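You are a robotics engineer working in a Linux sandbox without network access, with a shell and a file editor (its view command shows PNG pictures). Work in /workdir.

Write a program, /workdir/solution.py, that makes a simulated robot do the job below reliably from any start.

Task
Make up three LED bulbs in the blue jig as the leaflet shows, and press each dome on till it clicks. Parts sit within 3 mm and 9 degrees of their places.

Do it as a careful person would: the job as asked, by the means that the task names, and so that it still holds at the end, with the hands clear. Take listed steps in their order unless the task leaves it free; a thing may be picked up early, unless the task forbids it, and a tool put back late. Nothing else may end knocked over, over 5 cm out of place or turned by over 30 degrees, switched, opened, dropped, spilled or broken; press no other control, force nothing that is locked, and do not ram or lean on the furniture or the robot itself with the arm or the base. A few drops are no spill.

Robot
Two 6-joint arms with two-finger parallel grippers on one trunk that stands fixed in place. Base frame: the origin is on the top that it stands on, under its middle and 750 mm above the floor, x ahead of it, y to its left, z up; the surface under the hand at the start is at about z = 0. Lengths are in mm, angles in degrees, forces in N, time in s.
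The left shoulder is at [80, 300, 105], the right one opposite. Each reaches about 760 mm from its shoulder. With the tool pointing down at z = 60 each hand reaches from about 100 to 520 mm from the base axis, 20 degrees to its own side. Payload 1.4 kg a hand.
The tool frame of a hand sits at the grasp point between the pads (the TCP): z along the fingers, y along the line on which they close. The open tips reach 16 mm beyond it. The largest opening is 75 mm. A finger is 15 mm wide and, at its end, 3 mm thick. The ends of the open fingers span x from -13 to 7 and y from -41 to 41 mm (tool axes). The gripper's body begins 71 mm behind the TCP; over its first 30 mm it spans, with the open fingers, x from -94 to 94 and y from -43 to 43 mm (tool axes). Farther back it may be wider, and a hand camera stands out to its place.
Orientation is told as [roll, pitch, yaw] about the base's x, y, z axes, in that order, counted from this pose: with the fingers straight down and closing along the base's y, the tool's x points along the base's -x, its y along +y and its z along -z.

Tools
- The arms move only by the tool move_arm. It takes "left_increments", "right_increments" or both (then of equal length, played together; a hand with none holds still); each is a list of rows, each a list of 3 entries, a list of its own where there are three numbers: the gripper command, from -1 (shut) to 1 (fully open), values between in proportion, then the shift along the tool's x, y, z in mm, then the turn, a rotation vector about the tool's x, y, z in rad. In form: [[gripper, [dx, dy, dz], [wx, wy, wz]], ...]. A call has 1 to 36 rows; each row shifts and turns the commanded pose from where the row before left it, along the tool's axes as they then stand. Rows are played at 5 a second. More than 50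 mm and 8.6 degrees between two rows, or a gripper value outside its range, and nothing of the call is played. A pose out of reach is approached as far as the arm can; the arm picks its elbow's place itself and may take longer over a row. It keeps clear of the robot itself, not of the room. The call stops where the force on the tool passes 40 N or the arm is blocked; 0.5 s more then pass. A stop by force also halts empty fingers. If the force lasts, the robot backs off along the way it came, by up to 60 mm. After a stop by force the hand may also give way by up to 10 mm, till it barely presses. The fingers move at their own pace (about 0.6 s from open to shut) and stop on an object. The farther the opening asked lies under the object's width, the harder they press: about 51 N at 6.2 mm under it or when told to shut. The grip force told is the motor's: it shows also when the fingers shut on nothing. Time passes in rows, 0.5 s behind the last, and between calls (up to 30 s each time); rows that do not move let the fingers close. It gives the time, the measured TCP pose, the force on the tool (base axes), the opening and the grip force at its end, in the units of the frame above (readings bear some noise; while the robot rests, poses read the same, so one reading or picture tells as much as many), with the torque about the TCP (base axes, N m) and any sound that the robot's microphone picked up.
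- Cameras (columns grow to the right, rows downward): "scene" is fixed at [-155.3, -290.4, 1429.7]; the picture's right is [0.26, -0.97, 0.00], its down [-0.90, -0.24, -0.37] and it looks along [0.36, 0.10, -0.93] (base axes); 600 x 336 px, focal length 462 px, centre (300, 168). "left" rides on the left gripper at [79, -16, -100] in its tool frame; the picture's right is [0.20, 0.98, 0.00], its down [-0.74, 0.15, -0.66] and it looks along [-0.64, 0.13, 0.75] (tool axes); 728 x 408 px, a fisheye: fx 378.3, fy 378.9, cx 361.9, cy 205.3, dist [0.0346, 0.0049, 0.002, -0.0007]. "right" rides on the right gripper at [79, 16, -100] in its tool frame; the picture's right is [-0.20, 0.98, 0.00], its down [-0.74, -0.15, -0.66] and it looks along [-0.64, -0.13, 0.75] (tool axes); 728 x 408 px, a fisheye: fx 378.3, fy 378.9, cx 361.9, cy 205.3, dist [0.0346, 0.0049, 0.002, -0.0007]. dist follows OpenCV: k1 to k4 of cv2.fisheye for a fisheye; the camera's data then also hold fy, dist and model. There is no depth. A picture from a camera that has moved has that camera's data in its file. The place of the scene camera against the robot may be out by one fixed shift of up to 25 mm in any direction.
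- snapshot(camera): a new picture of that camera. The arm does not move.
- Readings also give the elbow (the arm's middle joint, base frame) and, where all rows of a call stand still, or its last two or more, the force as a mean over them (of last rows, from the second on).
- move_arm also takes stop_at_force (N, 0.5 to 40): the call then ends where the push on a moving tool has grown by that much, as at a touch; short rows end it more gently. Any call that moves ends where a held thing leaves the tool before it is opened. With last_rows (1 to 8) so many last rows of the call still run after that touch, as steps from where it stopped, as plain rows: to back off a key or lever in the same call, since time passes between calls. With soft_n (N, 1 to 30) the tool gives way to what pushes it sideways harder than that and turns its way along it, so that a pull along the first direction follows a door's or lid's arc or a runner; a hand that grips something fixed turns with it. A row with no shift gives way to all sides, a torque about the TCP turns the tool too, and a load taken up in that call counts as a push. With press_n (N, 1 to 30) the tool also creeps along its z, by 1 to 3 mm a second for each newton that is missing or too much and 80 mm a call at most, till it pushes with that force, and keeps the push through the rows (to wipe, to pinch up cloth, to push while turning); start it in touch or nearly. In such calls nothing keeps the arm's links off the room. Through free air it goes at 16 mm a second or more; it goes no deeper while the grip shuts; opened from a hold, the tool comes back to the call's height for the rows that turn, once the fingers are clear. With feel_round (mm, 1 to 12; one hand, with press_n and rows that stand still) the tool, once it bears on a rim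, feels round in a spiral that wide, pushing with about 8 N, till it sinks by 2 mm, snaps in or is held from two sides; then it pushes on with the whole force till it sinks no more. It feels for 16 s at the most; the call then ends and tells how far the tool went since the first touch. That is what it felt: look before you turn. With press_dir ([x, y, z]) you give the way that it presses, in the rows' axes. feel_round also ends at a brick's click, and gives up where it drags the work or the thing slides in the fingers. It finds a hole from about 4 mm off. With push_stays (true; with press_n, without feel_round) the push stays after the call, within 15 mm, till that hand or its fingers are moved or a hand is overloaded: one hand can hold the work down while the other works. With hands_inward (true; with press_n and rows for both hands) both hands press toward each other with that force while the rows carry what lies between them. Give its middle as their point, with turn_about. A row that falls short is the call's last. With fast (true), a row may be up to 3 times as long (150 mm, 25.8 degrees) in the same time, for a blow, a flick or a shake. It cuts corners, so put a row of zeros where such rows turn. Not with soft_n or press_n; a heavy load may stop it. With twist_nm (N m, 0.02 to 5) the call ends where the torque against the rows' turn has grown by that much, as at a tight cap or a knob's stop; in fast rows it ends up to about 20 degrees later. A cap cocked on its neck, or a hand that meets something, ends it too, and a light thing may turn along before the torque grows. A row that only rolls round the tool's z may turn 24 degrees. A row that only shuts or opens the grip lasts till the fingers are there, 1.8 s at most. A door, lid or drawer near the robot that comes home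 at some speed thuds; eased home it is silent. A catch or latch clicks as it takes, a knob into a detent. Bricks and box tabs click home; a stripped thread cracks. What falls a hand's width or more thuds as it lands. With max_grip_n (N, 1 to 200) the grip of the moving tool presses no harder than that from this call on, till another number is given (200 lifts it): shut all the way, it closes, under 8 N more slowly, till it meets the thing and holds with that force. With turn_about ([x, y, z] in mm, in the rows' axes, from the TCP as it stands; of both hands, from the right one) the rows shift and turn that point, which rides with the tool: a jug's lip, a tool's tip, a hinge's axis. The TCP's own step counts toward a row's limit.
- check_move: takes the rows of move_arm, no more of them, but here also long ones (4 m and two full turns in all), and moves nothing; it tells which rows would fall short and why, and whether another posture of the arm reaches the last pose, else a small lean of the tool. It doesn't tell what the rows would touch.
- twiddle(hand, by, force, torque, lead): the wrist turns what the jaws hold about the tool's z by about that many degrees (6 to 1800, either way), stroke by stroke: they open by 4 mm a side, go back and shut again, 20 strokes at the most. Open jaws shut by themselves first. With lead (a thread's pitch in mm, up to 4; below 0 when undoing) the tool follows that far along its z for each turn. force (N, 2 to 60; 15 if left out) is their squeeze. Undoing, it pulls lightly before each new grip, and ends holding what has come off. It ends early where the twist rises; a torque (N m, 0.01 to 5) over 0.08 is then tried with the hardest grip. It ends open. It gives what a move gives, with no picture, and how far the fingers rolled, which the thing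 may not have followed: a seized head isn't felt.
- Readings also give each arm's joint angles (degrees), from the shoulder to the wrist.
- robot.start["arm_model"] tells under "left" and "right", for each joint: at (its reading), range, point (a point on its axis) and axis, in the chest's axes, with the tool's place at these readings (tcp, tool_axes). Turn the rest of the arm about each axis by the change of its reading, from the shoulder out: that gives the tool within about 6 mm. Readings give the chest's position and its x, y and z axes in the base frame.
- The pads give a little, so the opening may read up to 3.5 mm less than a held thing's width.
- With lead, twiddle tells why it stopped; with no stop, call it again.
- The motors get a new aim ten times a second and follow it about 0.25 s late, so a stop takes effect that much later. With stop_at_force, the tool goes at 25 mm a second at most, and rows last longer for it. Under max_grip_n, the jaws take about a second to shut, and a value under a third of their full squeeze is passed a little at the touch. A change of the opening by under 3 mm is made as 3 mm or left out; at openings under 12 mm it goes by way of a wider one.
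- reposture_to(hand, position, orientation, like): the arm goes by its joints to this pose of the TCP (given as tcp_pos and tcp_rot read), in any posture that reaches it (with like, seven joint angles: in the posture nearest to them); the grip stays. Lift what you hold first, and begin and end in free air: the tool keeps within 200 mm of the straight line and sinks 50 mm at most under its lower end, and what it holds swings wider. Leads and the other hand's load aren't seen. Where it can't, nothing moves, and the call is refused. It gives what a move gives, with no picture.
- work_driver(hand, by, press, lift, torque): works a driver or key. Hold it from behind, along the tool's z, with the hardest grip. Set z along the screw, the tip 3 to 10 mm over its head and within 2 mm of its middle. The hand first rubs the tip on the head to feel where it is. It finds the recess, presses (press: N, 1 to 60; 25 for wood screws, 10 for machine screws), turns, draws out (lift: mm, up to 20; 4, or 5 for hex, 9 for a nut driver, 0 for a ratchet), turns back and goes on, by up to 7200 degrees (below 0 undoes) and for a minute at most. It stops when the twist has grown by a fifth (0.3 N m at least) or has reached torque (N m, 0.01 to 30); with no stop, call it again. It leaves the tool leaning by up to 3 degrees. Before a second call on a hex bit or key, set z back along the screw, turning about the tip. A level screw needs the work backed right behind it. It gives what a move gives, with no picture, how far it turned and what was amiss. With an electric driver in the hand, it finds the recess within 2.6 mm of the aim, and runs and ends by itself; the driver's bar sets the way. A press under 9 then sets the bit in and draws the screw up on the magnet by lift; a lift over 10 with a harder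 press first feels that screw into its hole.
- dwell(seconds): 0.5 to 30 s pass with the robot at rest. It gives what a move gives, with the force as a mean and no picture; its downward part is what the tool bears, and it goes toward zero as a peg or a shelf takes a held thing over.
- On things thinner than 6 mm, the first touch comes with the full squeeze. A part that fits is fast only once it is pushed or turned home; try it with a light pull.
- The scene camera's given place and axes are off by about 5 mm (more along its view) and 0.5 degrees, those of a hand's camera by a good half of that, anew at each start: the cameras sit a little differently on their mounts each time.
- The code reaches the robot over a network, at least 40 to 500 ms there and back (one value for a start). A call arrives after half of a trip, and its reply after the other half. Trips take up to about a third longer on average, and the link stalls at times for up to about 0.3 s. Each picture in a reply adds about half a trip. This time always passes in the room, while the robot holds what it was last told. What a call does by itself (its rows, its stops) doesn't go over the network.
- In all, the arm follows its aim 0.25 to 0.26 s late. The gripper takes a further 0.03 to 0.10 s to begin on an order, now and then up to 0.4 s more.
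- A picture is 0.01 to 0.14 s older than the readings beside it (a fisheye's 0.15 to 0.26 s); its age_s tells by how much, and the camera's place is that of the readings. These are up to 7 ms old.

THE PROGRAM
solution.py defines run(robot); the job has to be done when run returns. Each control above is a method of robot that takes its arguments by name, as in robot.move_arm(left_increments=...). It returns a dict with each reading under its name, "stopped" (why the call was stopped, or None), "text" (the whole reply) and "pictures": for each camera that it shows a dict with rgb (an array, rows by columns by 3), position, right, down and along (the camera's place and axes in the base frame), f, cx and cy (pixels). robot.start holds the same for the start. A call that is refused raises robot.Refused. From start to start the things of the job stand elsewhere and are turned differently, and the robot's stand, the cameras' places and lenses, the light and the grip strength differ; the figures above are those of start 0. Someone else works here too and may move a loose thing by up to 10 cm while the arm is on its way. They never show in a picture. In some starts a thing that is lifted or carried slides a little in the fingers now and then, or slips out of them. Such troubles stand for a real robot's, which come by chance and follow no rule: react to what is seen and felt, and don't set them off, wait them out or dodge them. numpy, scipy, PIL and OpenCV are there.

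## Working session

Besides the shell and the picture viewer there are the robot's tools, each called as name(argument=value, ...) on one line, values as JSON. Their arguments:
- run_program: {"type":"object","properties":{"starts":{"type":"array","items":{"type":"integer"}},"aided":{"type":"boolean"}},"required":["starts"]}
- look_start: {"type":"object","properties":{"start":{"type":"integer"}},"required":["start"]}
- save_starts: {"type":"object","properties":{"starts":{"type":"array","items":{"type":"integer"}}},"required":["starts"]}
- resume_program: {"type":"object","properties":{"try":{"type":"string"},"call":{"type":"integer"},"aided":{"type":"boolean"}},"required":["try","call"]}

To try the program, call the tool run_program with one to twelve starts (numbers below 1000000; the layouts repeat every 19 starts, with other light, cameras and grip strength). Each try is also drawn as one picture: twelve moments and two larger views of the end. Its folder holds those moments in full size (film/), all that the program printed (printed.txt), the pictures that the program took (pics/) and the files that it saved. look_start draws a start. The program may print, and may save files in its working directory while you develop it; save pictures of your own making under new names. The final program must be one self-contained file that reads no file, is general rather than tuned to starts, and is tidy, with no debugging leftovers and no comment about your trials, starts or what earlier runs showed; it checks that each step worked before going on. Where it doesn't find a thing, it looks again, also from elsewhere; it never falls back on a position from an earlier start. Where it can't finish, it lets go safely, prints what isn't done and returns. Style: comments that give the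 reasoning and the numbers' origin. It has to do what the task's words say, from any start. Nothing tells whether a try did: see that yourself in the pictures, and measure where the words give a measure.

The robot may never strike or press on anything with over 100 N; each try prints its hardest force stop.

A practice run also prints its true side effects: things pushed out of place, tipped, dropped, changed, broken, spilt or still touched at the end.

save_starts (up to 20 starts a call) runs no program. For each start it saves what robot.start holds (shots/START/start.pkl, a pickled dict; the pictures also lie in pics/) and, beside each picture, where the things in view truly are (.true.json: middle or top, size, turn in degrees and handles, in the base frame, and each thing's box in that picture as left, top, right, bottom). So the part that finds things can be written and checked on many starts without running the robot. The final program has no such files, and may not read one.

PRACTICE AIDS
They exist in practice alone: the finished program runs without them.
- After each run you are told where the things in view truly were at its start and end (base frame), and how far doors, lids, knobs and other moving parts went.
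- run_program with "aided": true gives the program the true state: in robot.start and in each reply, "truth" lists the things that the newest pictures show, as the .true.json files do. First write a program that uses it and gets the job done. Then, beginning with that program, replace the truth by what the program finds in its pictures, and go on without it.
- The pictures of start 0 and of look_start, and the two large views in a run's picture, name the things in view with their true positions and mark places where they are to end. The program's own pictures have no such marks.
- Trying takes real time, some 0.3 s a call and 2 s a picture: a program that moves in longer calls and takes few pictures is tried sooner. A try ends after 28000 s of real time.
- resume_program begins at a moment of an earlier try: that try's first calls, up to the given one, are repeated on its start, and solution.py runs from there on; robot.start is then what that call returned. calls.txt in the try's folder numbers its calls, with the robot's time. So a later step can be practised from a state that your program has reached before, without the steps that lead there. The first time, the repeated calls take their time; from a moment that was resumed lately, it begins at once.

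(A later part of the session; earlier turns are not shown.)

```bash
cd /workdir; cat src/a_geometry.py src/b_camera.py src/c_calibrate.py
```

```text
from itertools import combinations, product

import cv2
import numpy as np
from scipy import ndimage

HANDS = ("left", "right")
EX, EY, EZ = np.eye(3)


# ---------------------------------------------------------------- geometry

def unit(v):
    v = np.asarray(v, float)
    return v / (np.linalg.norm(v, axis=-1, keepdims=True) + 1e-12)


def rotation(rotvec):
    return cv2.Rodrigues(np.asarray(rotvec, float))[0]


def rotvec(R):
    w = np.array([R[2, 1] - R[1, 2], R[0, 2] - R[2, 0], R[1, 0] - R[0, 1]]) / 2
    s, c = np.linalg.norm(w), (np.trace(R) - 1) / 2
    return cv2.Rodrigues(R)[0].ravel() if s < 1e-6 and c < 0 else w * np.arctan2(s, c) / (s + 1e-15)


def turn(axis, degrees):
    return rotation(unit(axis) * np.radians(degrees))


def between(a, b):
    """The smallest rotation that takes direction a to direction b."""
    n = np.cross(a, b)
    if np.linalg.norm(n) < 1e-9:
        return np.eye(3) if np.dot(a, b) > 0 else turn(np.cross(a, [0.6, 0.8, 0.1]), 180)
    return rotation(unit(n) * np.arctan2(np.linalg.norm(n), np.dot(a, b)))


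def angle(a, b):
    return float(np.degrees(np.arctan2(np.linalg.norm(np.cross(a, b)), np.dot(a, b))))


def bearing(v):
    return float(np.degrees(np.arctan2(v[1], v[0])))


def level(degrees):
    return np.array([np.cos(np.radians(degrees)), np.sin(np.radians(degrees)), 0.0])


def wrap(degrees, period=360.0):
    return (degrees + period / 2) % period - period / 2


def pose(R=None, p=(0, 0, 0)):
    T = np.eye(4)
    T[:3, :3] = np.eye(3) if R is None else R
    T[:3, 3] = p
    return T


def inverse(T):
    return pose(T[:3, :3].T, -T[:3, :3].T @ T[:3, 3])


def apply(T, points):
    return np.asarray(points, float) @ T[:3, :3].T + T[:3, 3]


def shifted(T, by):
    return pose(T[:3, :3], T[:3, 3] + by)


def turned(T, R, about):
    return pose(R @ T[:3, :3], R @ (T[:3, 3] - about) + about)


def nudged(T, by):
    """T shifted by by[:3] (mm) and turned about its own origin by the rotation vector by[3:] (degrees)."""
    return pose(rotation(np.radians(by[3:])) @ T[:3, :3], T[:3, 3] + by[:3])


def nudge_from(A, B):
    return np.r_[B[:3, 3] - A[:3, 3], np.degrees(rotvec(B[:3, :3] @ A[:3, :3].T))]


def blend(A, B, t):
    return pose(A[:3, :3] @ rotation(t * rotvec(A[:3, :3].T @ B[:3, :3])), A[:3, 3] + t * (B[:3, 3] - A[:3, 3]))


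def apart(A, B):
    """Distance (mm) and angle (degrees) between two poses."""
    return np.linalg.norm(A[:3, 3] - B[:3, 3]), np.degrees(np.linalg.norm(rotvec(A[:3, :3].T @ B[:3, :3])))


FINGERS_DOWN = np.diag([-1.0, 1.0, -1.0])


def tool_pose(p, heading, lean):
    """The tool at p, its camera looking toward `heading`, the fingers swung that way by `lean`."""
    return pose(turn(EZ, heading) @ turn(EY, -lean) @ FINGERS_DOWN, p)


# -------------------------------------------------------------- kinematics
# Lengths and ranges are those of robot.start["arm_model"], turned back to zero readings.

JOINT_RANGE = np.array([[-148, 173], [-88, 118], [2, 175], [-88, 88], [2, 178], [-118, 118]], float)
INWARD = {"left": -1, "right": 1}
UPPER_ARM, FOREARM, ELBOW_KINK = 264.0, np.hypot(60, 245), np.arctan2(60, 245)
WRIST_LINK = 74.0
TCP_FROM_WRIST = np.array([44.0, 0.0, 166.3])


def arm_base(hand):
    return np.array([60.0, -300.0 * INWARD[hand], 105.0])


def links(hand, q):
    """Tool pose at the joint angles q, and the places of shoulder, elbow, forearm's end and wrist."""
    s = INWARD[hand]
    a, b, c, d, e, f = np.radians(q)
    out = np.array([np.cos(a), s * np.sin(a), 0.0])
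    side = np.array([-out[1], out[0], 0.0])

    def along(t):
        return np.sin(t) * out + np.cos(t) * EZ

    shoulder = arm_base(hand) + 20 * out
    elbow = shoulder + UPPER_ARM * along(b)
    fore = elbow + FOREARM * along(b + c - ELBOW_KINK)
    wrist = fore + WRIST_LINK * along(b + c + d)
    z = np.sin(e) * along(b + c + d) + s * np.cos(e) * side
    x0 = along(b + c + d + np.pi / 2)
    x = np.cos(f) * x0 + s * np.sin(f) * np.cross(z, x0)
    R = np.array([x, np.cross(z, x), z]).T
    return pose(R, wrist + R @ TCP_FROM_WRIST), np.array([shoulder, elbow, fore, wrist])


def forward(hand, q):
    return links(hand, q)[0]


def joints_for(hand, T):
    """Joint angles (elbow up) for a tool pose, whatever their ranges; None beyond the arm's length."""
    s = INWARD[hand]
    x, z = T[:3, 0], T[:3, 2]
    w = T[:3, 3] - T[:3, :3] @ TCP_FROM_WRIST - arm_base(hand)
    a = np.arctan2(w[1], w[0])
    out = np.array([np.cos(a), np.sin(a), 0.0])
    pitch = np.arctan2(z @ out, z[2]) % (2 * np.pi)
    e = np.arccos(np.clip(s * (z[1] * out[0] - z[0] * out[1]), -1, 1))
    r, h = w @ out - 20 - WRIST_LINK * np.sin(pitch), w[2] - WRIST_LINK * np.cos(pitch)
    cos = (r * r + h * h - UPPER_ARM ** 2 - FOREARM ** 2) / (2 * UPPER_ARM * FOREARM)
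    if abs(cos) > 1:
        return None
    bend = np.arccos(cos)
    b = np.arctan2(r, h) - np.arctan2(FOREARM * np.sin(bend), UPPER_ARM + FOREARM * cos)
    c = bend + ELBOW_KINK
    x0 = np.cos(pitch) * out - np.sin(pitch) * EZ
    f = s * np.arctan2(-x0 @ T[:3, 1], x0 @ x)
    return np.degrees([s * a, b, c, pitch - b - c, e, f])


def joint_room(q):
    """Degrees left to the nearest joint stop."""
    return -99.0 if q is None else float(np.min(np.minimum(q - JOINT_RANGE[:, 0], JOINT_RANGE[:, 1] - q)))


def read_pose(reply, hand):
    roll, pitch, yaw = reply[hand + "_tcp_rot"]
    return pose(turn(EZ, yaw) @ turn(EY, pitch) @ turn(EX, roll) @ FINGERS_DOWN, reply[hand + "_tcp_pos"])


# ----------------------------------------------------------------- cameras

BOARD_TOP = 12.0


# A finger in slices, from the tip back: z, the x of its two edges, and its thickness (tool axes, mm).
FINGER = np.array([[13.5, -3, 6.5, 2], [-8, -23, 8.5, 5], [-30, -45, 14, 10], [-42, -62, 17, 13], [-56, -92, 21, 17], [-68, -92, 21, 17]])


def finger_blocks(gap):
    """The fingers and their carriages as convex blocks of corners, in tool axes."""
    slices = [[[x, side * (gap / 2 + t), z] for x in (x0, x1) for t in (0, thick)] for side in (1, -1) for z, x0, x1, thick in FINGER]
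    blocks = [np.array(slices[k] + slices[k + 1]) for k in range(len(slices) - 1) if k != len(FINGER) - 1]
    return blocks + [np.array([[x, y, z] for x in (-94, 0) for y in (-45, 45) for z in (-57, -80)])]


class Calibration:
    """How one arm truly stands against its readings: joint offsets, the foot's pose and the camera's seat."""

    # What is expected before any picture, and how far off that may be (degrees and mm, in the order of `values`).
    # The spreads are those stated for the robot; the feet lean back by most of a degree, as measured on the board.
    EXPECTED = np.array([0, 0.4, 0.5, 0, 0, 0, 0, 0, -2, 0, -0.85, 0, 0, 0, 0, 0, 0, 0])
    SPREAD = np.array([1.5, 0.7, 0.7, 3, 3, 3, 1, 1.5, 2, 0.2, 0.4, 0.01, 2, 2, 4, 0.25, 0.25, 0.25])

    def __init__(self, hand, start):
        self.hand = hand
        self.given_mount = inverse(read_pose(start, hand)) @ camera_pose(start["pictures"][hand])
        self.set(self.EXPECTED.copy())

    def set(self, values):
        self.values = values
        self.foot = nudged(pose(p=arm_base(self.hand)), values[6:12]) @ pose(p=-arm_base(self.hand))
        self.mount = self.given_mount @ nudged(pose(), values[12:])

    def tool(self, q):
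        return self.foot @ forward(self.hand, q + self.values[:6])

    def joints(self, T):
        q = joints_for(self.hand, inverse(self.foot) @ T)
        return None if q is None else q - self.values[:6]


def camera_pose(picture):
    u, _, vt = np.linalg.svd(np.array([picture["right"], picture["down"], picture["along"]], float).T)
    return pose(u @ vt, picture["position"])


class View:
    """A hand camera's picture with its fisheye model, placed by the arm's calibration and a nudge of its own."""

    def __init__(self, picture, calibration, q, gap):
        self.rgb = np.asarray(picture["rgb"], np.uint8)
        self.hand, self.calibration, self.q, self.gap = calibration.hand, calibration, q, gap
        self.focal = np.array([picture["f"], picture["fy"]], float)
        self.centre = np.array([picture["cx"], picture["cy"]], float)
        self.dist = np.asarray(picture["dist"], float)
        self.nudge = np.zeros(6)
        self._steepness, self._edge_map, self._masks = None, None, {}
        self.place()

    def place(self):
        self.T = nudged(self.calibration.tool(self.q) @ self.calibration.mount, self.nudge)
        self.eye, self._hand = self.T[:3, 3], None

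    def _stretch(self, t):
        k, t2 = self.dist, t * t
        return 1 + t2 * (k[0] + t2 * (k[1] + t2 * (k[2] + t2 * k[3])))

    def pixels(self, local):
        r = np.hypot(local[..., 0], local[..., 1]) + 1e-9
        t = np.minimum(np.arctan2(r, local[..., 2]), 1.5)
        return local[..., :2] * (t * self._stretch(t) / r)[..., None] * self.focal + self.centre

    def project(self, points):
        return self.pixels((points - self.eye) @ self.T[:3, :3])

    def local_rays(self, uv):
        m = (np.asarray(uv, float) - self.centre) / self.focal
        t = d = np.hypot(m[..., 0], m[..., 1]) + 1e-12
        for _ in range(6):
            t = d / self._stretch(t)
        return np.concatenate([m * (np.sin(t) / d)[..., None], np.cos(t)[..., None]], -1)

    def rays(self, uv):
        return self.local_rays(uv) @ self.T[:3, :3].T

    def on_plane(self, uv, z):
        d = self.rays(uv)
        return self.eye + d * ((z - self.eye[2]) / np.minimum(d[..., 2], -1e-3))[..., None]

    def hand_mask(self):
        if self._hand is None:
            self._hand = np.zeros(self.rgb.shape[:2], np.uint8)
            for block in finger_blocks(self.gap):
                edges = np.linspace(block[:, None], block[None], 6).reshape(-1, 3)
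                outline = cv2.convexHull(self.pixels(apply(inverse(self.calibration.mount), edges)).astype(np.int32))
                cv2.fillConvexPoly(self._hand, outline, 1)
            self._hand = cv2.dilate(self._hand, cv2.getStructuringElement(cv2.MORPH_ELLIPSE, (13, 13)))
        return self._hand

    def mask(self, colour):
        if colour not in self._masks:
            self._masks[colour] = colour(self.rgb).astype(np.uint8)
        return self._masks[colour]

    def steepness(self):
        """Per pixel: the two terms that give the squared colour slope in any direction, and the brightness around."""
        if self._steepness is None:
            rgb = cv2.GaussianBlur(self.rgb.astype(np.float32), (0, 0), 0.7)
            # Hue counts for more than brightness, which shadows change too.
            tones = rgb @ np.float32([[0.33, 1.0, 0.5], [0.34, 0.0, -1.0], [0.33, -1.0, 0.5]])
            x, y = cv2.Sobel(tones, -1, 1, 0, scale=1 / 8), cv2.Sobel(tones, -1, 0, 1, scale=1 / 8)
            self._steepness = np.dstack([(x * x - y * y).sum(-1), (2 * x * y).sum(-1), cv2.blur(tones[..., 0], (7, 7))])
        return self._steepness

    def edge_map(self):
        """For eight directions across an edge: whether there is such an edge within four pixels, from 0 to 255."""
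        if self._edge_map is None:
            a, b, light = cv2.split(self.steepness())
            layers = []
            for t in np.arange(8) * np.pi / 4:
                contrast = np.sqrt(np.maximum(a * np.cos(t) + b * np.sin(t) - 0.6 * np.hypot(a, b), 0) / 0.4)
                layer = np.clip(255 * (contrast / (0.05 * (40 + light)) - 0.4), 0, 255).astype(np.uint8)
                layers.append(cv2.dilate(layer, cv2.getStructuringElement(cv2.MORPH_ELLIPSE, (7, 7))))
            self._edge_map = np.array(layers)
        return self._edge_map

    def shows(self, point, border=4):
        return bool(self.inside(self.project(point), border))

    def inside(self, uv, border=4):
        h, w = self.rgb.shape[:2]
        return (uv[..., 0] > border) & (uv[..., 0] < w - 1 - border) & (uv[..., 1] > border) & (uv[..., 1] < h - 1 - border)


def sample(image, uv):
    """Bilinear values of an image at pixel places of any shape; zero outside."""
    flat = np.asarray(uv, np.float32).reshape(-1, 2)
    count = len(flat)
    flat = np.vstack([flat, np.zeros((-count % 512 + 512, 2), np.float32)]).reshape(-1, 512, 2)
    values = cv2.remap(image, flat, None, cv2.INTER_LINEAR)
    return values.reshape((-1,) + image.shape[2:])[:count].reshape(uv.shape[:-1] + image.shape[2:])


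def hsv(rgb):
    """Hue (degrees), saturation and value (0 to 1) of a lightly smoothed picture."""
    h, s, v = cv2.split(cv2.cvtColor(cv2.GaussianBlur(rgb.astype(np.float32) / 255, (0, 0), 1.0), cv2.COLOR_RGB2HSV))
    return h, s, v


def wood_mask(rgb):
    h, s, v = hsv(rgb)
    return (h > 15) & (h < 58) & (s > 0.24) & (v > 0.15)


def blue_mask(rgb):
    h, s, v = hsv(rgb)
    return (h > 190) & (h < 230) & (s > 0.24) & (v > 0.12)


def green_mask(rgb):
    h, s, v = hsv(rgb)
    return (h > 100) & (h < 175) & (s > 0.3) & (v > 0.08)


def pale_mask(rgb):
    h, s, v = hsv(rgb)
    return (s < 0.27) & (v > 0.25)


# -------------------------------------------------------- self-calibration
# The readings are off by some degrees at each joint. The board's grain is a plane of known height, so the
# right calibration is the one that makes all pictures of it agree. Merged into one map, the grain then tells
# where the camera is for every later picture.

GRAIN_STEP = 0.8  # mm per pixel of the top views, about what the cameras resolve from 250 mm
PATCH = 16        # half the side of a patch of grain, in those pixels
READING_NOISE = np.array([0.35] * 3 + [0.08] * 3)  # mm and degrees that no calibration explains


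class Grain:
    """Fine contrast of the wood as seen from straight above, how well each spot is seen, and the corner in pixels."""

    def __init__(self, detail, weight, corner):
        self.detail, self.weight, self.corner = detail, weight, corner
        self.whole = cv2.blur((weight > 0).astype(np.float32), (2 * PATCH + 1,) * 2) > 0.95

    def places(self, pixels):
        xy = GRAIN_STEP * (self.corner + np.asarray(pixels, float).reshape(-1, 2))
        return np.c_[xy, np.full(len(xy), BOARD_TOP)]


def grain_of(view):
    size = 704
    ahead = view.eye + 170 * level(bearing(view.T[:3, 2]))
    corner = np.round(ahead[:2] / GRAIN_STEP).astype(int) - size // 2
    coarse = np.arange(1.5, size, 4)
    grid = np.stack(np.broadcast_arrays(GRAIN_STEP * (corner[0] + coarse[None]), GRAIN_STEP * (corner[1] + coarse[:, None]), BOARD_TOP), -1)
    uv = cv2.resize(view.project(grid).astype(np.float32), (size, size))
    distance = cv2.resize(np.linalg.norm(grid - view.eye, axis=-1).astype(np.float32), (size, size))
    footprint = distance ** 2 / float(view.eye[2] - BOARD_TOP) / float(view.focal[0])  # mm of board per pixel
    wood = cv2.erode((wood_mask(view.rgb) & (view.hand_mask() == 0)).astype(np.uint8), np.ones((7, 7), np.uint8))
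    mask = ((sample(wood, uv) > 0) & (footprint < 2.2) & view.inside(uv)).astype(np.float32)
    mask[:4] = mask[-4:] = mask[:, :4] = mask[:, -4:] = 0
    light = np.log(sample(cv2.GaussianBlur(view.rgb.astype(np.float32).mean(-1), (0, 0), 0.5), uv) + 5)
    # Shadows move with the arms; only the fine detail belongs to the wood.
    detail = (light - cv2.GaussianBlur(light * mask, (0, 0), 6) / (cv2.GaussianBlur(mask, (0, 0), 6) + 1e-3)) * mask
    return Grain(cv2.GaussianBlur(np.clip(detail, -0.14, 0.14), (0, 0), 0.8), mask / (0.5 + footprint) ** 3, corner)


def merged_grain(views):
    grains = [grain_of(view) for view in views]
    corner = np.min([g.corner for g in grains], 0)
    width, height = np.max([g.corner + len(g.detail) for g in grains], 0) - corner
    detail, weight = np.zeros((2, height, width), np.float32)
    for g in grains:
        x, y = g.corner - corner
        area = np.s_[y:y + len(g.detail), x:x + len(g.detail)]
        detail[area] += g.detail * g.weight
        weight[area] += g.weight
    return Grain(detail / (weight + 1e-6), weight, corner)


def spot_matches(grains):
    """Like-looking spots in pairs of top views that may be tens of millimetres out."""
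    sift, found = cv2.SIFT_create(nfeatures=900, contrastThreshold=0.01, edgeThreshold=14), []
    for g in grains:
        picture = np.clip(128 + 900 * g.detail, 0, 255).astype(np.uint8)
        spots = {k.pt: k.size for k in sift.detect(picture, cv2.erode((g.weight > 0).astype(np.uint8), np.ones((9, 9), np.uint8)))}
        spots, words = sift.compute(picture, [cv2.KeyPoint(x, y, max(size, 4.0), 0) for (x, y), size in spots.items()])
        found.append((g.places([k.pt for k in spots]), unit(np.sqrt(words))) if len(spots) > 9 else None)
    for i, j in zip(*np.triu_indices(len(grains), 1)):
        if found[i] is None or found[j] is None:
            continue
        (a, words_a), (b, words_b) = found[i], found[j]
        unlike = 2 - 2 * words_a @ words_b.T + 9 * (np.linalg.norm(a[:, None] - b, axis=-1) > 100)
        order = np.argsort(unlike, 1)[:, :2]
        best, second = np.take_along_axis(unlike, order, 1).T
        keep = (best < 0.65 * second) & (best < 1)
        a, b = a[keep], b[order[keep, 0]]
        if len(a) >= 8:
            _, agree = cv2.estimateAffine2D(a[:, :2].copy(), b[:, :2].copy(), ransacReprojThreshold=3.0)
            if agree is not None and agree.sum() >= 8:
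                agree = agree.ravel() > 0
                yield i, j, a[agree], b[agree], np.tile(np.eye(2), (agree.sum(), 1, 1))


def patch_spots(grain, count):
    spots = cv2.goodFeaturesToTrack(grain.detail, count, 0.02, 18, mask=grain.whole.astype(np.uint8), blockSize=15)
    return [] if spots is None else spots[:, 0].astype(int)


def patch_matches(grain, spots, other, reach):
    """Patches found again within `reach` pixels: both places, and a matrix that scales their misfit to its noise."""
    here, there, trust, edge = [], [], [], PATCH + reach
    for x, y in spots:
        u, v = (x, y) + grain.corner - other.corner
        if min(x, y, u, v) < edge or u >= other.whole.shape[1] - edge or v >= len(other.whole) - edge or not other.whole[v, u]:
            continue
        score = cv2.matchTemplate(other.detail[v - edge:v + edge + 1, u - edge:u + edge + 1],
                                  grain.detail[y - PATCH:y + PATCH + 1, x - PATCH:x + PATCH + 1], cv2.TM_CCOEFF_NORMED)
        _, best, _, (m, n) = cv2.minMaxLoc(score)
        if best < 0.6 or min(m, n) == 0 or max(m, n) == 2 * reach:
            continue
        # The summit's curvature says how sure the match is: much less so along the grain than across it.
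        s = score[n - 1:n + 2, m - 1:m + 2].astype(float)
        skew = (s[0, 2] + s[2, 0] - s[0, 0] - s[2, 2]) / 4
        curve = np.array([[2 * best - s[1, 0] - s[1, 2], skew], [skew, 2 * best - s[0, 1] - s[2, 1]]])
        if np.linalg.det(curve) > 1e-9:
            rest = np.linalg.solve(curve, [s[1, 2] - s[1, 0], s[2, 1] - s[0, 1]]) / 2
            if abs(rest).max() < 1.5:
                here.append([x, y])
                there.append(np.array([u + m, v + n]) - reach + rest)
                trust.append(5 * np.linalg.cholesky(curve / (1.05 - best)).T)
    return grain.places(here), other.places(there), np.reshape(trust, (-1, 2, 2))


def ground_slopes(view, points):
    """How the places on the board that a view sees move when its camera is nudged."""
    arm = points - view.eye
    flatten = np.eye(3)[:2] - (arm[:, :2] / arm[:, 2:])[:, :, None] * EZ
    return np.concatenate([flatten, np.radians(np.cross(arm[:, None], flatten))], 2)


def normal_equations(misfit, slopes, trust, scale):
    """One Gauss-Newton step's terms with Cauchy weights, and the misfits in units of their noise."""
    r, J = np.einsum("nij,nj->ni", trust, misfit[:, :2]), trust @ slopes
    size = np.linalg.norm(r, axis=1)
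    weighted = J / (scale ** 2 + size ** 2)[:, None, None]
    return np.einsum("nia,nib->ab", weighted, J), np.einsum("nia,ni->a", weighted, r), size


def adjust(views, calibrations, matches, scales):
    """Fits the calibrations and each view's nudge to the matches; returns how many good matches each view has."""
    matches = [(i, j, views[i].project(a), views[j].project(b), trust) for i, j, a, b, trust in matches if len(a) >= 3]
    count, size = len(views), len(Calibration.SPREAD)
    prior = np.r_[np.tile(READING_NOISE, count), np.tile(Calibration.SPREAD, 2)] ** -2.0
    for scale in scales:
        H, g, good = np.zeros((6 * count, 6 * count)), np.zeros(6 * count), np.zeros(count, int)
        for i, j, uv_a, uv_b, trust in matches:
            a, b = views[i].on_plane(uv_a, BOARD_TOP), views[j].on_plane(uv_b, BOARD_TOP)
            # Slopes taken at the common place, or shrinking the whole scene would pass for a better fit.
            slopes = np.concatenate([ground_slopes(views[i], (a + b) / 2), -ground_slopes(views[j], (a + b) / 2)], 2)
            pair_H, pair_g, misfit = normal_equations(a - b, slopes, trust, scale)
            both = np.r_[6 * i:6 * i + 6, 6 * j:6 * j + 6]
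            H[np.ix_(both, both)] += pair_H
            g[both] += pair_g
            good[[i, j]] += np.sum(misfit < 1.5)
        chain = np.eye(6 * count, len(prior))
        for h, calibration in enumerate(calibrations):
            values = calibration.values
            for k in range(size):
                calibration.set(values + 0.01 * np.eye(size)[k])
                for i, view in enumerate(views):
                    if view.calibration is calibration:
                        moved = nudged(calibration.tool(view.q) @ calibration.mount, view.nudge)
                        chain[6 * i:6 * i + 6, 6 * count + size * h + k] = nudge_from(view.T, moved) / 0.01
            calibration.set(values)
        x = np.concatenate([view.nudge for view in views] + [c.values - c.EXPECTED for c in calibrations])
        x -= np.linalg.solve(chain.T @ H @ chain + np.diag(prior), chain.T @ g + prior * x)
        for calibration, values in zip(calibrations, x[6 * count:].reshape(2, -1)):
            calibration.set(values + calibration.EXPECTED)
        for view, nudge in zip(views, x[:6 * count].reshape(-1, 6)):
            view.nudge = nudge
            view.place()
    return good


def calibrate(views, calibrations):
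    """Calibrates both arms on these pictures; returns how many good matches each picture has."""
    good = adjust(views, calibrations, spot_matches([grain_of(view) for view in views]), (20, 10, 5, 3, 2))
    for reach in (8, 4):
        grains = [grain_of(view) for view in views]
        spots = [patch_spots(grain, 90) for grain in grains]
        good = adjust(views, calibrations, [(i, j, *patch_matches(grains[i], spots[i], grains[j], reach))
                                            for i, j in zip(*np.triu_indices(len(views), 1))], (4, 2, 1))
    return good


def localise(view, board_grain):
    """Nudges a new view till its grain lies on the map; without enough grain it stays where the readings put it."""
    prior = (3 * READING_NOISE) ** -2.0
    for reach in (8, 3):
        grain = grain_of(view)
        here, there, trust = patch_matches(grain, patch_spots(grain, 150), board_grain, reach)
        if len(here) < 8:
            return
        uv = view.project(here)
        for scale in (8, 4, 2, 1):
            H, g, _ = normal_equations(view.on_plane(uv, BOARD_TOP) - there, ground_slopes(view, there), trust, scale)
            view.nudge = view.nudge - np.linalg.solve(H + np.diag(prior), g + prior * view.nudge)
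            view.place()
```

```bash
cd /workdir; cat src/d_shapes.py
```

```text
# ------------------------------------------------------------------ shapes

class Shape:
    """A turned part. Its outline runs from the axis at the bottom round the outside to the axis at the top."""

    CELL = 0.25  # mm per cell of the table of distances
    MARGIN = 80  # mm round the part that the table covers

    def __init__(self, name, outline, rings, walls, ball=None):
        """`rings` are the corners that show as edges, `walls` the sides that show in silhouette, `ball` (height, radius)."""
        self.name, self.outline, self.rings, self.walls, self.ball = name, np.array(outline, float), rings, walls, ball
        self.radius, self.height = self.outline.max(0)
        if ball:
            self.radius, self.height = ball[1], sum(ball)
        cells = np.zeros((int((self.height + 2 * self.MARGIN) / self.CELL), int((self.radius + self.MARGIN) / self.CELL)), np.uint8)
        cv2.fillPoly(cells, [np.round((self.outline + [0, self.MARGIN]) / self.CELL).astype(np.int32)], 1)
        if ball:
            cv2.circle(cells, (0, round((ball[0] + self.MARGIN) / self.CELL)), round(ball[1] / self.CELL), 1, -1)
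            cells[:round(self.MARGIN / self.CELL)] = 0
        self.table = self.CELL * (ndimage.distance_transform_edt(1 - cells) - ndimage.distance_transform_edt(cells))
        corners = [*self.outline[1:-1], *((self.outline[1:-2] + self.outline[2:-1]) / 2)]
        if ball:
            corners += [(ball[1] * np.cos(a), ball[0] + ball[1] * np.sin(a)) for a in (0, 0.5, 1, 1.5)]
        self.skin = np.array([r * level(a) + z * EZ for r, z in corners for a in range(0, 360, 30)])

    def distance(self, local):
        """Signed distance to the surface, and at least MARGIN where it is more."""
        row = np.clip((local[..., 2] + self.MARGIN) / self.CELL + 0.5, 0, self.table.shape[0] - 1)
        column = np.minimum(np.hypot(local[..., 0], local[..., 1]) / self.CELL + 0.5, self.table.shape[1] - 1)
        return self.table[row.astype(int), column.astype(int)]

    def hides(self, points, eye):
        """Which points the part hides from the eye (both in its own frame)."""
        rays = unit(eye - points)
        nearest = np.sum(([0, 0, self.height / 2] - points) * rays, -1)
        half = np.hypot(self.radius, self.height / 2)
        along = np.maximum(nearest[:, None] + np.arange(-half, half, 1.5), 1.0)
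        return (self.distance(points[:, None] + along[..., None] * rays[:, None]) < -0.45).any(1)

    def contour(self, eye, spacing):
        """Points and tangents of the edges that the eye sees (in the part's frame), about `spacing` mm apart."""
        points, tangents = [], []

        def circle(centre, radius, R=np.eye(3)):
            a = np.linspace(0, 2 * np.pi, max(int(2 * np.pi * radius / spacing), 12), endpoint=False)
            points.append(centre + radius * np.c_[np.cos(a), np.sin(a), 0 * a] @ R.T)
            tangents.append(np.c_[-np.sin(a), np.cos(a), 0 * a] @ R.T)

        for r, z in self.outline[self.rings]:
            circle(z * EZ, r)
        for k in self.walls:
            (r0, z0), (r1, z1) = self.outline[k:k + 2]
            cos = (r0 + (r1 - r0) / (z1 - z0) * (eye[2] - z0)) / (np.hypot(eye[0], eye[1]) + 1e-9)
            for side in (1, -1) if abs(cos) < 1 else ():
                out = level(bearing(eye) + side * np.degrees(np.arccos(cos)))
                a, b = r0 * out + z0 * EZ, r1 * out + z1 * EZ
                points.append(np.linspace(a, b, int(np.linalg.norm(b - a) / spacing) + 3)[1:-1])
                tangents.append(np.tile(unit(b - a), (len(points[-1]), 1)))
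        if self.ball:
            sight = eye - self.ball[0] * EZ
            sine = min(self.ball[1] / np.linalg.norm(sight), 0.99)
            circle(self.ball[0] * EZ + sight * sine ** 2, self.ball[1] * np.sqrt(1 - sine ** 2), between(EZ, unit(sight)))
        points, tangents = np.vstack(points), np.vstack(tangents)
        seen = ~self.hides(points, eye) & (self.distance(points) < 0.6)
        return points[seen], tangents[seen]


# Outlines as (radius, height) in mm, measured from close pictures of the parts.
HOUSING = Shape("housing", [(0, 0), (11, 0), (11, 24), (13.6, 24), (27.7, 56), (27.7, 66), (26.5, 66), (26, 60.5), (23.4, 60.6),
                            (22.5, 53), (18.6, 53), (16.2, 39.5), (0, 39)], [1, 3, 5, 6, 8, 9, 10, 11], [1, 3, 4])
DRIVER = Shape("driver board", [(0, 0), (15.6, 0), (15.6, 1.2), (4.8, 1.6), (4.8, 27.3), (0, 27.3)], [2, 4], [3])
PLATE = Shape("lamp plate", [(0, 0), (22, 0), (22, 1.4), (8.9, 1.8), (9, 11.7), (5.5, 11.9), (5.5, 0.5), (0, 0.5)], [2, 4, 5], [3])
DOME = Shape("dome", [(0, 0), (25, 0), (25, 3.8), (0, 3.8)], [1], [], ball=(18.2, 28.4))
HOLDER = Shape("holder", [(0, 0), (21.8, 0), (21.9, 7.5), (16.4, 8.3), (16.4, 26), (14, 26), (11.4, 24.5), (11.5, 8), (0, 8)],
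               [1, 2, 3, 4, 6], [1, 3])
CUP = Shape("cup", [(0, 0), (19, 0), (19, 25), (14, 25), (14, 0.5), (0, 0.5)], [2, 3], [1])
PEDESTAL = Shape("pedestal", [(0, 0), (13, 0), (13, 8), (0, 8)], [2], [1])
PARTS = (HOUSING, DRIVER, PLATE, DOME)  # in the leaflet's order


class Thing:
    """A shape at a pose."""

    def __init__(self, shape, T):
        self.shape, self.T = shape, T

    @property
    def axis(self):
        return self.T[:3, 2]

    @property
    def tilt(self):
        return angle(self.axis, EZ)

    @property
    def middle(self):
        return self.at(self.shape.height / 2)

    def at(self, height):
        return self.T[:3, 3] + height * self.axis

    def distance(self, points):
        return self.shape.distance(apply(inverse(self.T), points))

    def hides(self, points, eye):
        back = inverse(self.T)
        return self.shape.hides(apply(back, points), apply(back, eye))

    def contour(self, view, pixels_apart=4.0):
        spacing = pixels_apart * np.linalg.norm(self.middle - view.eye) / view.focal[0]
        points, tangents = self.shape.contour(apply(inverse(self.T), view.eye), spacing)
        return apply(self.T, points), tangents @ self.T[:3, :3].T


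# ------------------------------------------------------------ edge fitting

class Trace:
    """A thing's edges as one picture should show them."""

    def __init__(self, thing, view, others):
        points, tangents = thing.contour(view)
        uv = view.project(points)
        seen = view.inside(uv) & (sample(view.hand_mask(), uv) == 0)
        for other in others:
            if np.any(seen) and angle(other.middle - view.eye, thing.middle - view.eye) < 45:
                seen[seen] = ~other.hides(points[seen], view.eye)
        self.view, self.share, self.points, self.uv = view, np.mean(seen) if len(seen) else 0.0, points[seen], uv[seen]
        along = unit(view.project(self.points + 0.1 * tangents[seen]) - self.uv)
        self.across = np.c_[-along[:, 1], along[:, 0]]
        # How many pixels each edge moves across itself when the thing is nudged.
        shift = np.stack([np.sum((view.project(self.points + 0.1 * e) - self.uv) * self.across, 1) / 0.1 for e in np.eye(3)], 1)
        self.slopes = np.c_[shift, np.radians(np.cross(self.points - thing.middle, shift))]

    def strength(self, offsets):
        """Contrast of like-running edges at these pixel offsets across each edge, from 0 (none) toward 1."""
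        steep = sample(self.view.steepness(), self.uv[:, None] + offsets[..., None] * self.across[:, None])
        x, y = self.across.T
        contrast = np.sqrt(np.maximum(steep[..., 0] * (x * x - y * y)[:, None] + steep[..., 1] * (2 * x * y)[:, None], 0))
        return contrast / (contrast + 0.05 * (40 + steep[:, steep.shape[1] // 2, 2:]))

    def edges(self, reach):
        """Offset of the likeliest edge within `reach` pixels of each point, and its strength."""
        offsets = np.arange(-np.ceil(reach) - 1, np.ceil(reach) + 2)
        s = self.strength(offsets[None])
        peaks = np.where((s[:, 1:-1] >= s[:, :-2]) & (s[:, 1:-1] > s[:, 2:]), s[:, 1:-1], 0)
        k, n = np.argmax(peaks ** 2 * np.exp(-(offsets[1:-1] / reach) ** 2), 1), np.arange(len(s))
        a, b, c = (s[n, k + i] / (1 - s[n, k + i]) for i in range(3))
        return offsets[k + 1] + np.clip((a - c) / (2 * np.minimum(a - 2 * b + c, -1e-9)), -0.5, 0.5), peaks[n, k]


def traces(thing, views, others):
    found = [Trace(thing, view, others) for view in views if view.shows(thing.middle, -40)]
    return [trace for trace in found if len(trace.uv) >= 8]


def move_thing(thing, by):
    thing.T = shifted(turned(thing.T, rotation(np.radians(by[3:])), thing.middle), by[:3])


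def fit(thing, views, freedom, others=(), reaches=(6, 4, 3, 2, 1.5), axes=np.eye(3)):
    """Moves a thing onto its edges in these views. `freedom` is how far it may be off along (mm) and about (degrees) the axes."""
    both = np.kron(np.eye(2), axes)
    prior, moved = both @ np.diag(np.maximum(freedom, 1e-3) ** -2.0) @ both.T, np.zeros(6)
    for reach in reaches:
        found = traces(thing, views, others)
        if not found:
            return
        offsets, strength = np.hstack([trace.edges(reach) for trace in found])
        J, step = np.vstack([trace.slopes for trace in found]), np.zeros(6)
        for _ in range(4):
            weighted = J.T * strength ** 2 / ((reach / 3) ** 2 + (offsets - J @ step) ** 2)
            step = np.linalg.solve(weighted @ J + prior, weighted @ offsets - prior @ moved)
        move_thing(thing, step)
        moved += step


def support(thing, views, others=()):
    """For each view that shows enough of the thing: the share of its edges that the picture bears out."""
    shares = []
    for trace in traces(thing, views, others):
        if trace.share > 0.4:
            offsets, strength = trace.edges(2)
            shares.append(np.mean(np.clip((strength - 0.25) / 0.25, 0, 1) * (abs(offsets) < 1.2)))
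    return shares
```

```bash
cd /workdir; cat src/e_find.py
```

```text
# ------------------------------------------------------------------- search

def grid(xs, ys, z=0.0):
    return np.stack(np.broadcast_arrays(np.asarray(xs, float)[:, None], np.asarray(ys, float)[None], z), -1).reshape(-1, 3)


def vote(views, colour, points):
    """For each point, the share of the near views of it in which it has that colour."""
    yes, count = np.zeros((2, len(points)))
    for view in views:
        uv = view.project(points)
        seen = view.inside(uv) & (np.linalg.norm(points - view.eye, axis=-1) < 400) & (sample(view.hand_mask(), uv) == 0)
        if seen.any():
            yes += seen * sample(view.mask(colour), uv)
            count += seen
    return yes / np.maximum(count, 1)


def nearest_views(views, thing, count=6):
    def remoteness(view):
        return np.linalg.norm(view.eye - thing.middle) + 150 * sample(view.hand_mask(), view.project(thing.middle))

    return sorted((view for view in views if view.shows(thing.middle, 0) and remoteness(view) < 450), key=remoteness)[:count]


def scan(shape, R, views, origins):
    """How well the pictures bear out the edges of a shape, turned by R, at each of these neighbouring origins."""
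    thing = Thing(shape, pose(R, origins.mean(0)))
    total, weight = np.zeros(len(origins)), np.full(len(origins), 0.2)
    for view in nearest_views(views, thing, 4):
        points, tangents = thing.contour(view, 9.0)
        if len(points) < 8:
            continue
        along = view.project(points + 0.1 * tangents) - view.project(points)
        layer = np.round(np.arctan2(along[:, 0], -along[:, 1]) / (np.pi / 8)).astype(int) % 8
        uv = view.project(points + (origins - thing.T[:3, 3])[:, None])
        seen = view.inside(uv)
        u, v = np.moveaxis((uv + 0.5).astype(int) * seen[..., None], -1, 0)
        seen &= view.hand_mask()[v, u] == 0
        total += np.mean(view.edge_map()[layer, v, u] * seen, 1) / 255
        weight += seen.mean(1)
    return total / weight


def guesses(shape, R, views, origins):
    """The best of these origins in each square of 48 mm, as (score, thing)."""
    squares, found = origins[:, 0] // 48 * 1000 + origins[:, 1] // 48, []
    for square in np.unique(squares):
        members = origins[squares == square]
        scores = scan(shape, R, views, members)
        found.append((scores.max(), Thing(shape, pose(R, members[scores.argmax()]))))
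    return found


def best_apart(scored, count):
    """The best things that differ from each other in place or lean."""
    kept = []
    for score, thing in sorted(scored, key=lambda pair: -pair[0]):
        if len(kept) < count and score > 0.25 and not any(
                np.linalg.norm(thing.middle - other.middle) < 14 and angle(thing.axis, other.axis) < 25 for other in kept):
            kept.append(thing)
    return kept


# ------------------------------------------------------------ the workplace

def box_distance(points, middle, half):
    d = abs(points - middle) - half
    return np.linalg.norm(np.maximum(d, 0), axis=-1) + np.minimum(d.max(-1), 0)


class Bench:
    """The board and what is fixed to it. Measures are in the jig's frame: x away from the robot, y to the left."""

    JIG_TOP, JIG_HALF, HOLDER_PITCH = 32.0, np.array([37.5, 140.0]), 95.0
    BOARD_MIDDLE, BOARD_HALF = np.array([45.0, 0.0]), np.array([155.0, 440.0])

    def __init__(self, holders):
        left, middle, right = (holder.T[:3, 3] * [1, 1, 0] for holder in holders)
        self.T = pose(turn(EZ, bearing(left - right) - 90), (left + middle + right) / 3)
        self.holders = holders
        self.cups = [Thing(CUP, self.T @ pose(p=[-10, y, BOARD_TOP])) for y in (215, 290, 365)]
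        self.pedestals = [Thing(PEDESTAL, self.T @ pose(p=[-10, y, BOARD_TOP])) for y in (-210, -285, -360)]
        self.fixtures = self.holders + self.cups + self.pedestals

    def off_board(self, points):
        """How far points lie outside the board's outline; below zero inside."""
        return box_distance(apply(inverse(self.T), points)[..., :2], self.BOARD_MIDDLE, self.BOARD_HALF)

    def ground(self, points):
        """Height of what a thing would stand on at these places."""
        z = np.where(self.off_board(points) < 0, BOARD_TOP, 0.0)
        z[box_distance(apply(inverse(self.T), points)[..., :2], 0, self.JIG_HALF) < 0] = self.JIG_TOP
        for pedestal in self.pedestals:
            z[np.linalg.norm(points[..., :2] - pedestal.T[:2, 3], axis=-1) < PEDESTAL.radius] = BOARD_TOP + PEDESTAL.height
        return z

    def distance(self, points):
        """Distance to the table, the board and the jig's block."""
        local = apply(inverse(self.T), points)
        board = box_distance(local, [*self.BOARD_MIDDLE, 0], [*self.BOARD_HALF, BOARD_TOP])
        return np.minimum(np.minimum(board, box_distance(local, 0, [*self.JIG_HALF, self.JIG_TOP])), points[..., 2])

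    def bounds(self, points):
        """Distance to where the hands must not go: the leaflet behind the board, and the wall beyond its left end."""
        x, y, z = np.moveaxis(apply(inverse(self.T), points), -1, 0)
        # The leaflet (420 wide, up to 50 off the middle) stands 10 mm behind the board and leans back by 27 degrees.
        leaflet = np.maximum((208 - x) * np.cos(np.radians(25)) + z * np.sin(np.radians(25)), abs(y) - 270)
        return np.minimum(leaflet, self.BOARD_HALF[1] + 170 - y)

    def places(self):
        """Where a loose part may be: the board and a hand's width round it, every 4 mm."""
        places = apply(self.T, grid(np.arange(-200, 260, 4), np.arange(-560, 560, 4)))
        return places[self.bounds(places) > 5]


def find_bench(views):
    """The jig: three holders in a row, with blue between them. None if the views don't show that."""
    holders = best_apart(guesses(HOLDER, np.eye(3), views, grid(np.arange(150, 500, 4), np.arange(-420, 420, 4), Bench.JIG_TOP)), 9)
    for holder in holders:
        fit(holder, nearest_views(views, holder), [5, 5, 0, 0, 0, 0], reaches=(8, 6, 4, 3, 2, 1.5))
    for row in combinations(sorted(holders, key=lambda holder: -holder.T[1, 3]), 3):
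        a, b, c = (holder.T[:3, 3] for holder in row)
        if (np.linalg.norm(a + c - 2 * b) < 5 and abs(np.linalg.norm(a - c) - 2 * Bench.HOLDER_PITCH) < 5
                and vote(views, blue_mask, np.array([a + b, b + c]) / 2).mean() > 0.2):
            return Bench(list(row))
    return None


# ---------------------------------------------------------- finding the parts

# Each part's colour, and a ring on it (radius, height) that shows this colour from most sides.
LOOKS = {HOUSING: (pale_mask, 18.0, 50.0), DRIVER: (green_mask, 13.0, 1.0), PLATE: (pale_mask, 12.0, 2.0), DOME: (pale_mask, 15.0, 20.0)}
# Degrees by which a part leans when it has fallen over, from the two corners of its outline that then touch.
FALLEN = {HOUSING: 74.0, DRIVER: 113.0, PLATE: 139.0, DOME: 100.0}
BORNE_OUT = 0.5  # true parts get 0.6 to 0.9 of their edges borne out, chance patterns under 0.4


def lowest(shape, R):
    """How far below its origin a part reaches when turned by R."""
    depth = np.max(shape.outline[:, 0] * np.hypot(R[0, 2], R[1, 2]) - shape.outline[:, 1] * R[2, 2])
    return max(depth, shape.ball[1] - shape.ball[0] * R[2, 2]) if shape.ball and R[2, 2] < 0.5 else depth


def colour_share(shape, R, views, origins):
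    colour, radius, height = LOOKS[shape]
    ring = np.array([radius * level(a) + height * EZ for a in range(0, 360, 90)]) @ R.T
    return vote(views, colour, (origins[:, None] + ring).reshape(-1, 3)).reshape(len(origins), -1).mean(1)


def belief(thing, views, others):
    """How well edges and colour bear out a thing, from 0 to 1; a single view counts for a little less."""
    shares = support(thing, views, others)
    coloured = colour_share(thing.shape, thing.T[:3, :3], views, thing.T[None, :3, 3])[0]
    # The housing's inner edges are white on white, so a third of them never show.
    return np.sum(shares) / (len(shares) + 0.15) * min(1.0, coloured / 0.4) * (1.3 if thing.shape is HOUSING else 1.0)


def search(shape, views, bench, places, known, fallen=False):
    """Parts of this shape that stand, or else lie, at these places and aren't known yet; the surest first."""
    for thing in known:
        if thing.shape is not PEDESTAL:
            places = places[np.linalg.norm(places[:, :2] - thing.middle[:2], axis=1) > thing.shape.radius]
    turns = [turn(EZ, a) @ turn(EY, FALLEN[shape]) for a in range(0, 360, 15)] if fallen else [np.eye(3)]
    height = LOOKS[shape][2]
    places = places * [1, 1, 0] + (bench.ground(places) + lowest(shape, turns[0]) + height * turns[0][2, 2])[:, None] * EZ
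    places = places[colour_share(shape, turns[0], views, places - height * turns[0][:, 2]) > (0.1 if fallen else 0.25)]
    scored = [pair for R in turns for pair in guesses(shape, R, views, places - height * R[:, 2])]
    found = []
    rated = [settle(thing, views, bench, known) for thing in best_apart(scored, 9)]
    for sure, thing in sorted(rated, key=lambda pair: -pair[0]):
        if sure > BORNE_OUT and not any(overlap(thing, other) for other in found + known):
            found.append(thing)
            thing.sure = sure
    return found


def settle(guess, views, bench, others):
    """Fits a guess; one that overhangs the board's edge may have tipped over it, so that is tried too."""
    tries, p = [guess], guess.T[:3, 3]
    if guess.tilt < 45 and abs(bench.off_board(p)) < guess.shape.outline[1, 0]:
        outward = unit([bench.off_board(p + e) - bench.off_board(p - e) for e in np.eye(3)])
        for degrees in (14, 24, 34):
            R = turn(np.cross(EZ, outward), degrees)
            tries.append(Thing(guess.shape, pose(R, guess.middle - guess.shape.height / 2 * R[:, 2])))
            tries[-1].T[2, 3] = lowest(guess.shape, R)
    near = nearest_views(views, guess)
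    for thing in tries:
        fit(thing, near, [5, 5, 3, 8, 8, 8], others, reaches=(10, 8, 6, 4, 3, 2, 2))
    return max(((belief(thing, near, others), thing) for thing in tries), key=lambda pair: pair[0])


def overlap(a, b):
    return min(b.distance(apply(a.T, a.shape.skin)).min(), a.distance(apply(b.T, b.shape.skin)).min()) < -2.5 or (
        a.shape in PARTS and b.shape in PARTS and np.linalg.norm(a.middle - b.middle) < 0.8 * min(a.shape.radius, b.shape.radius))
```

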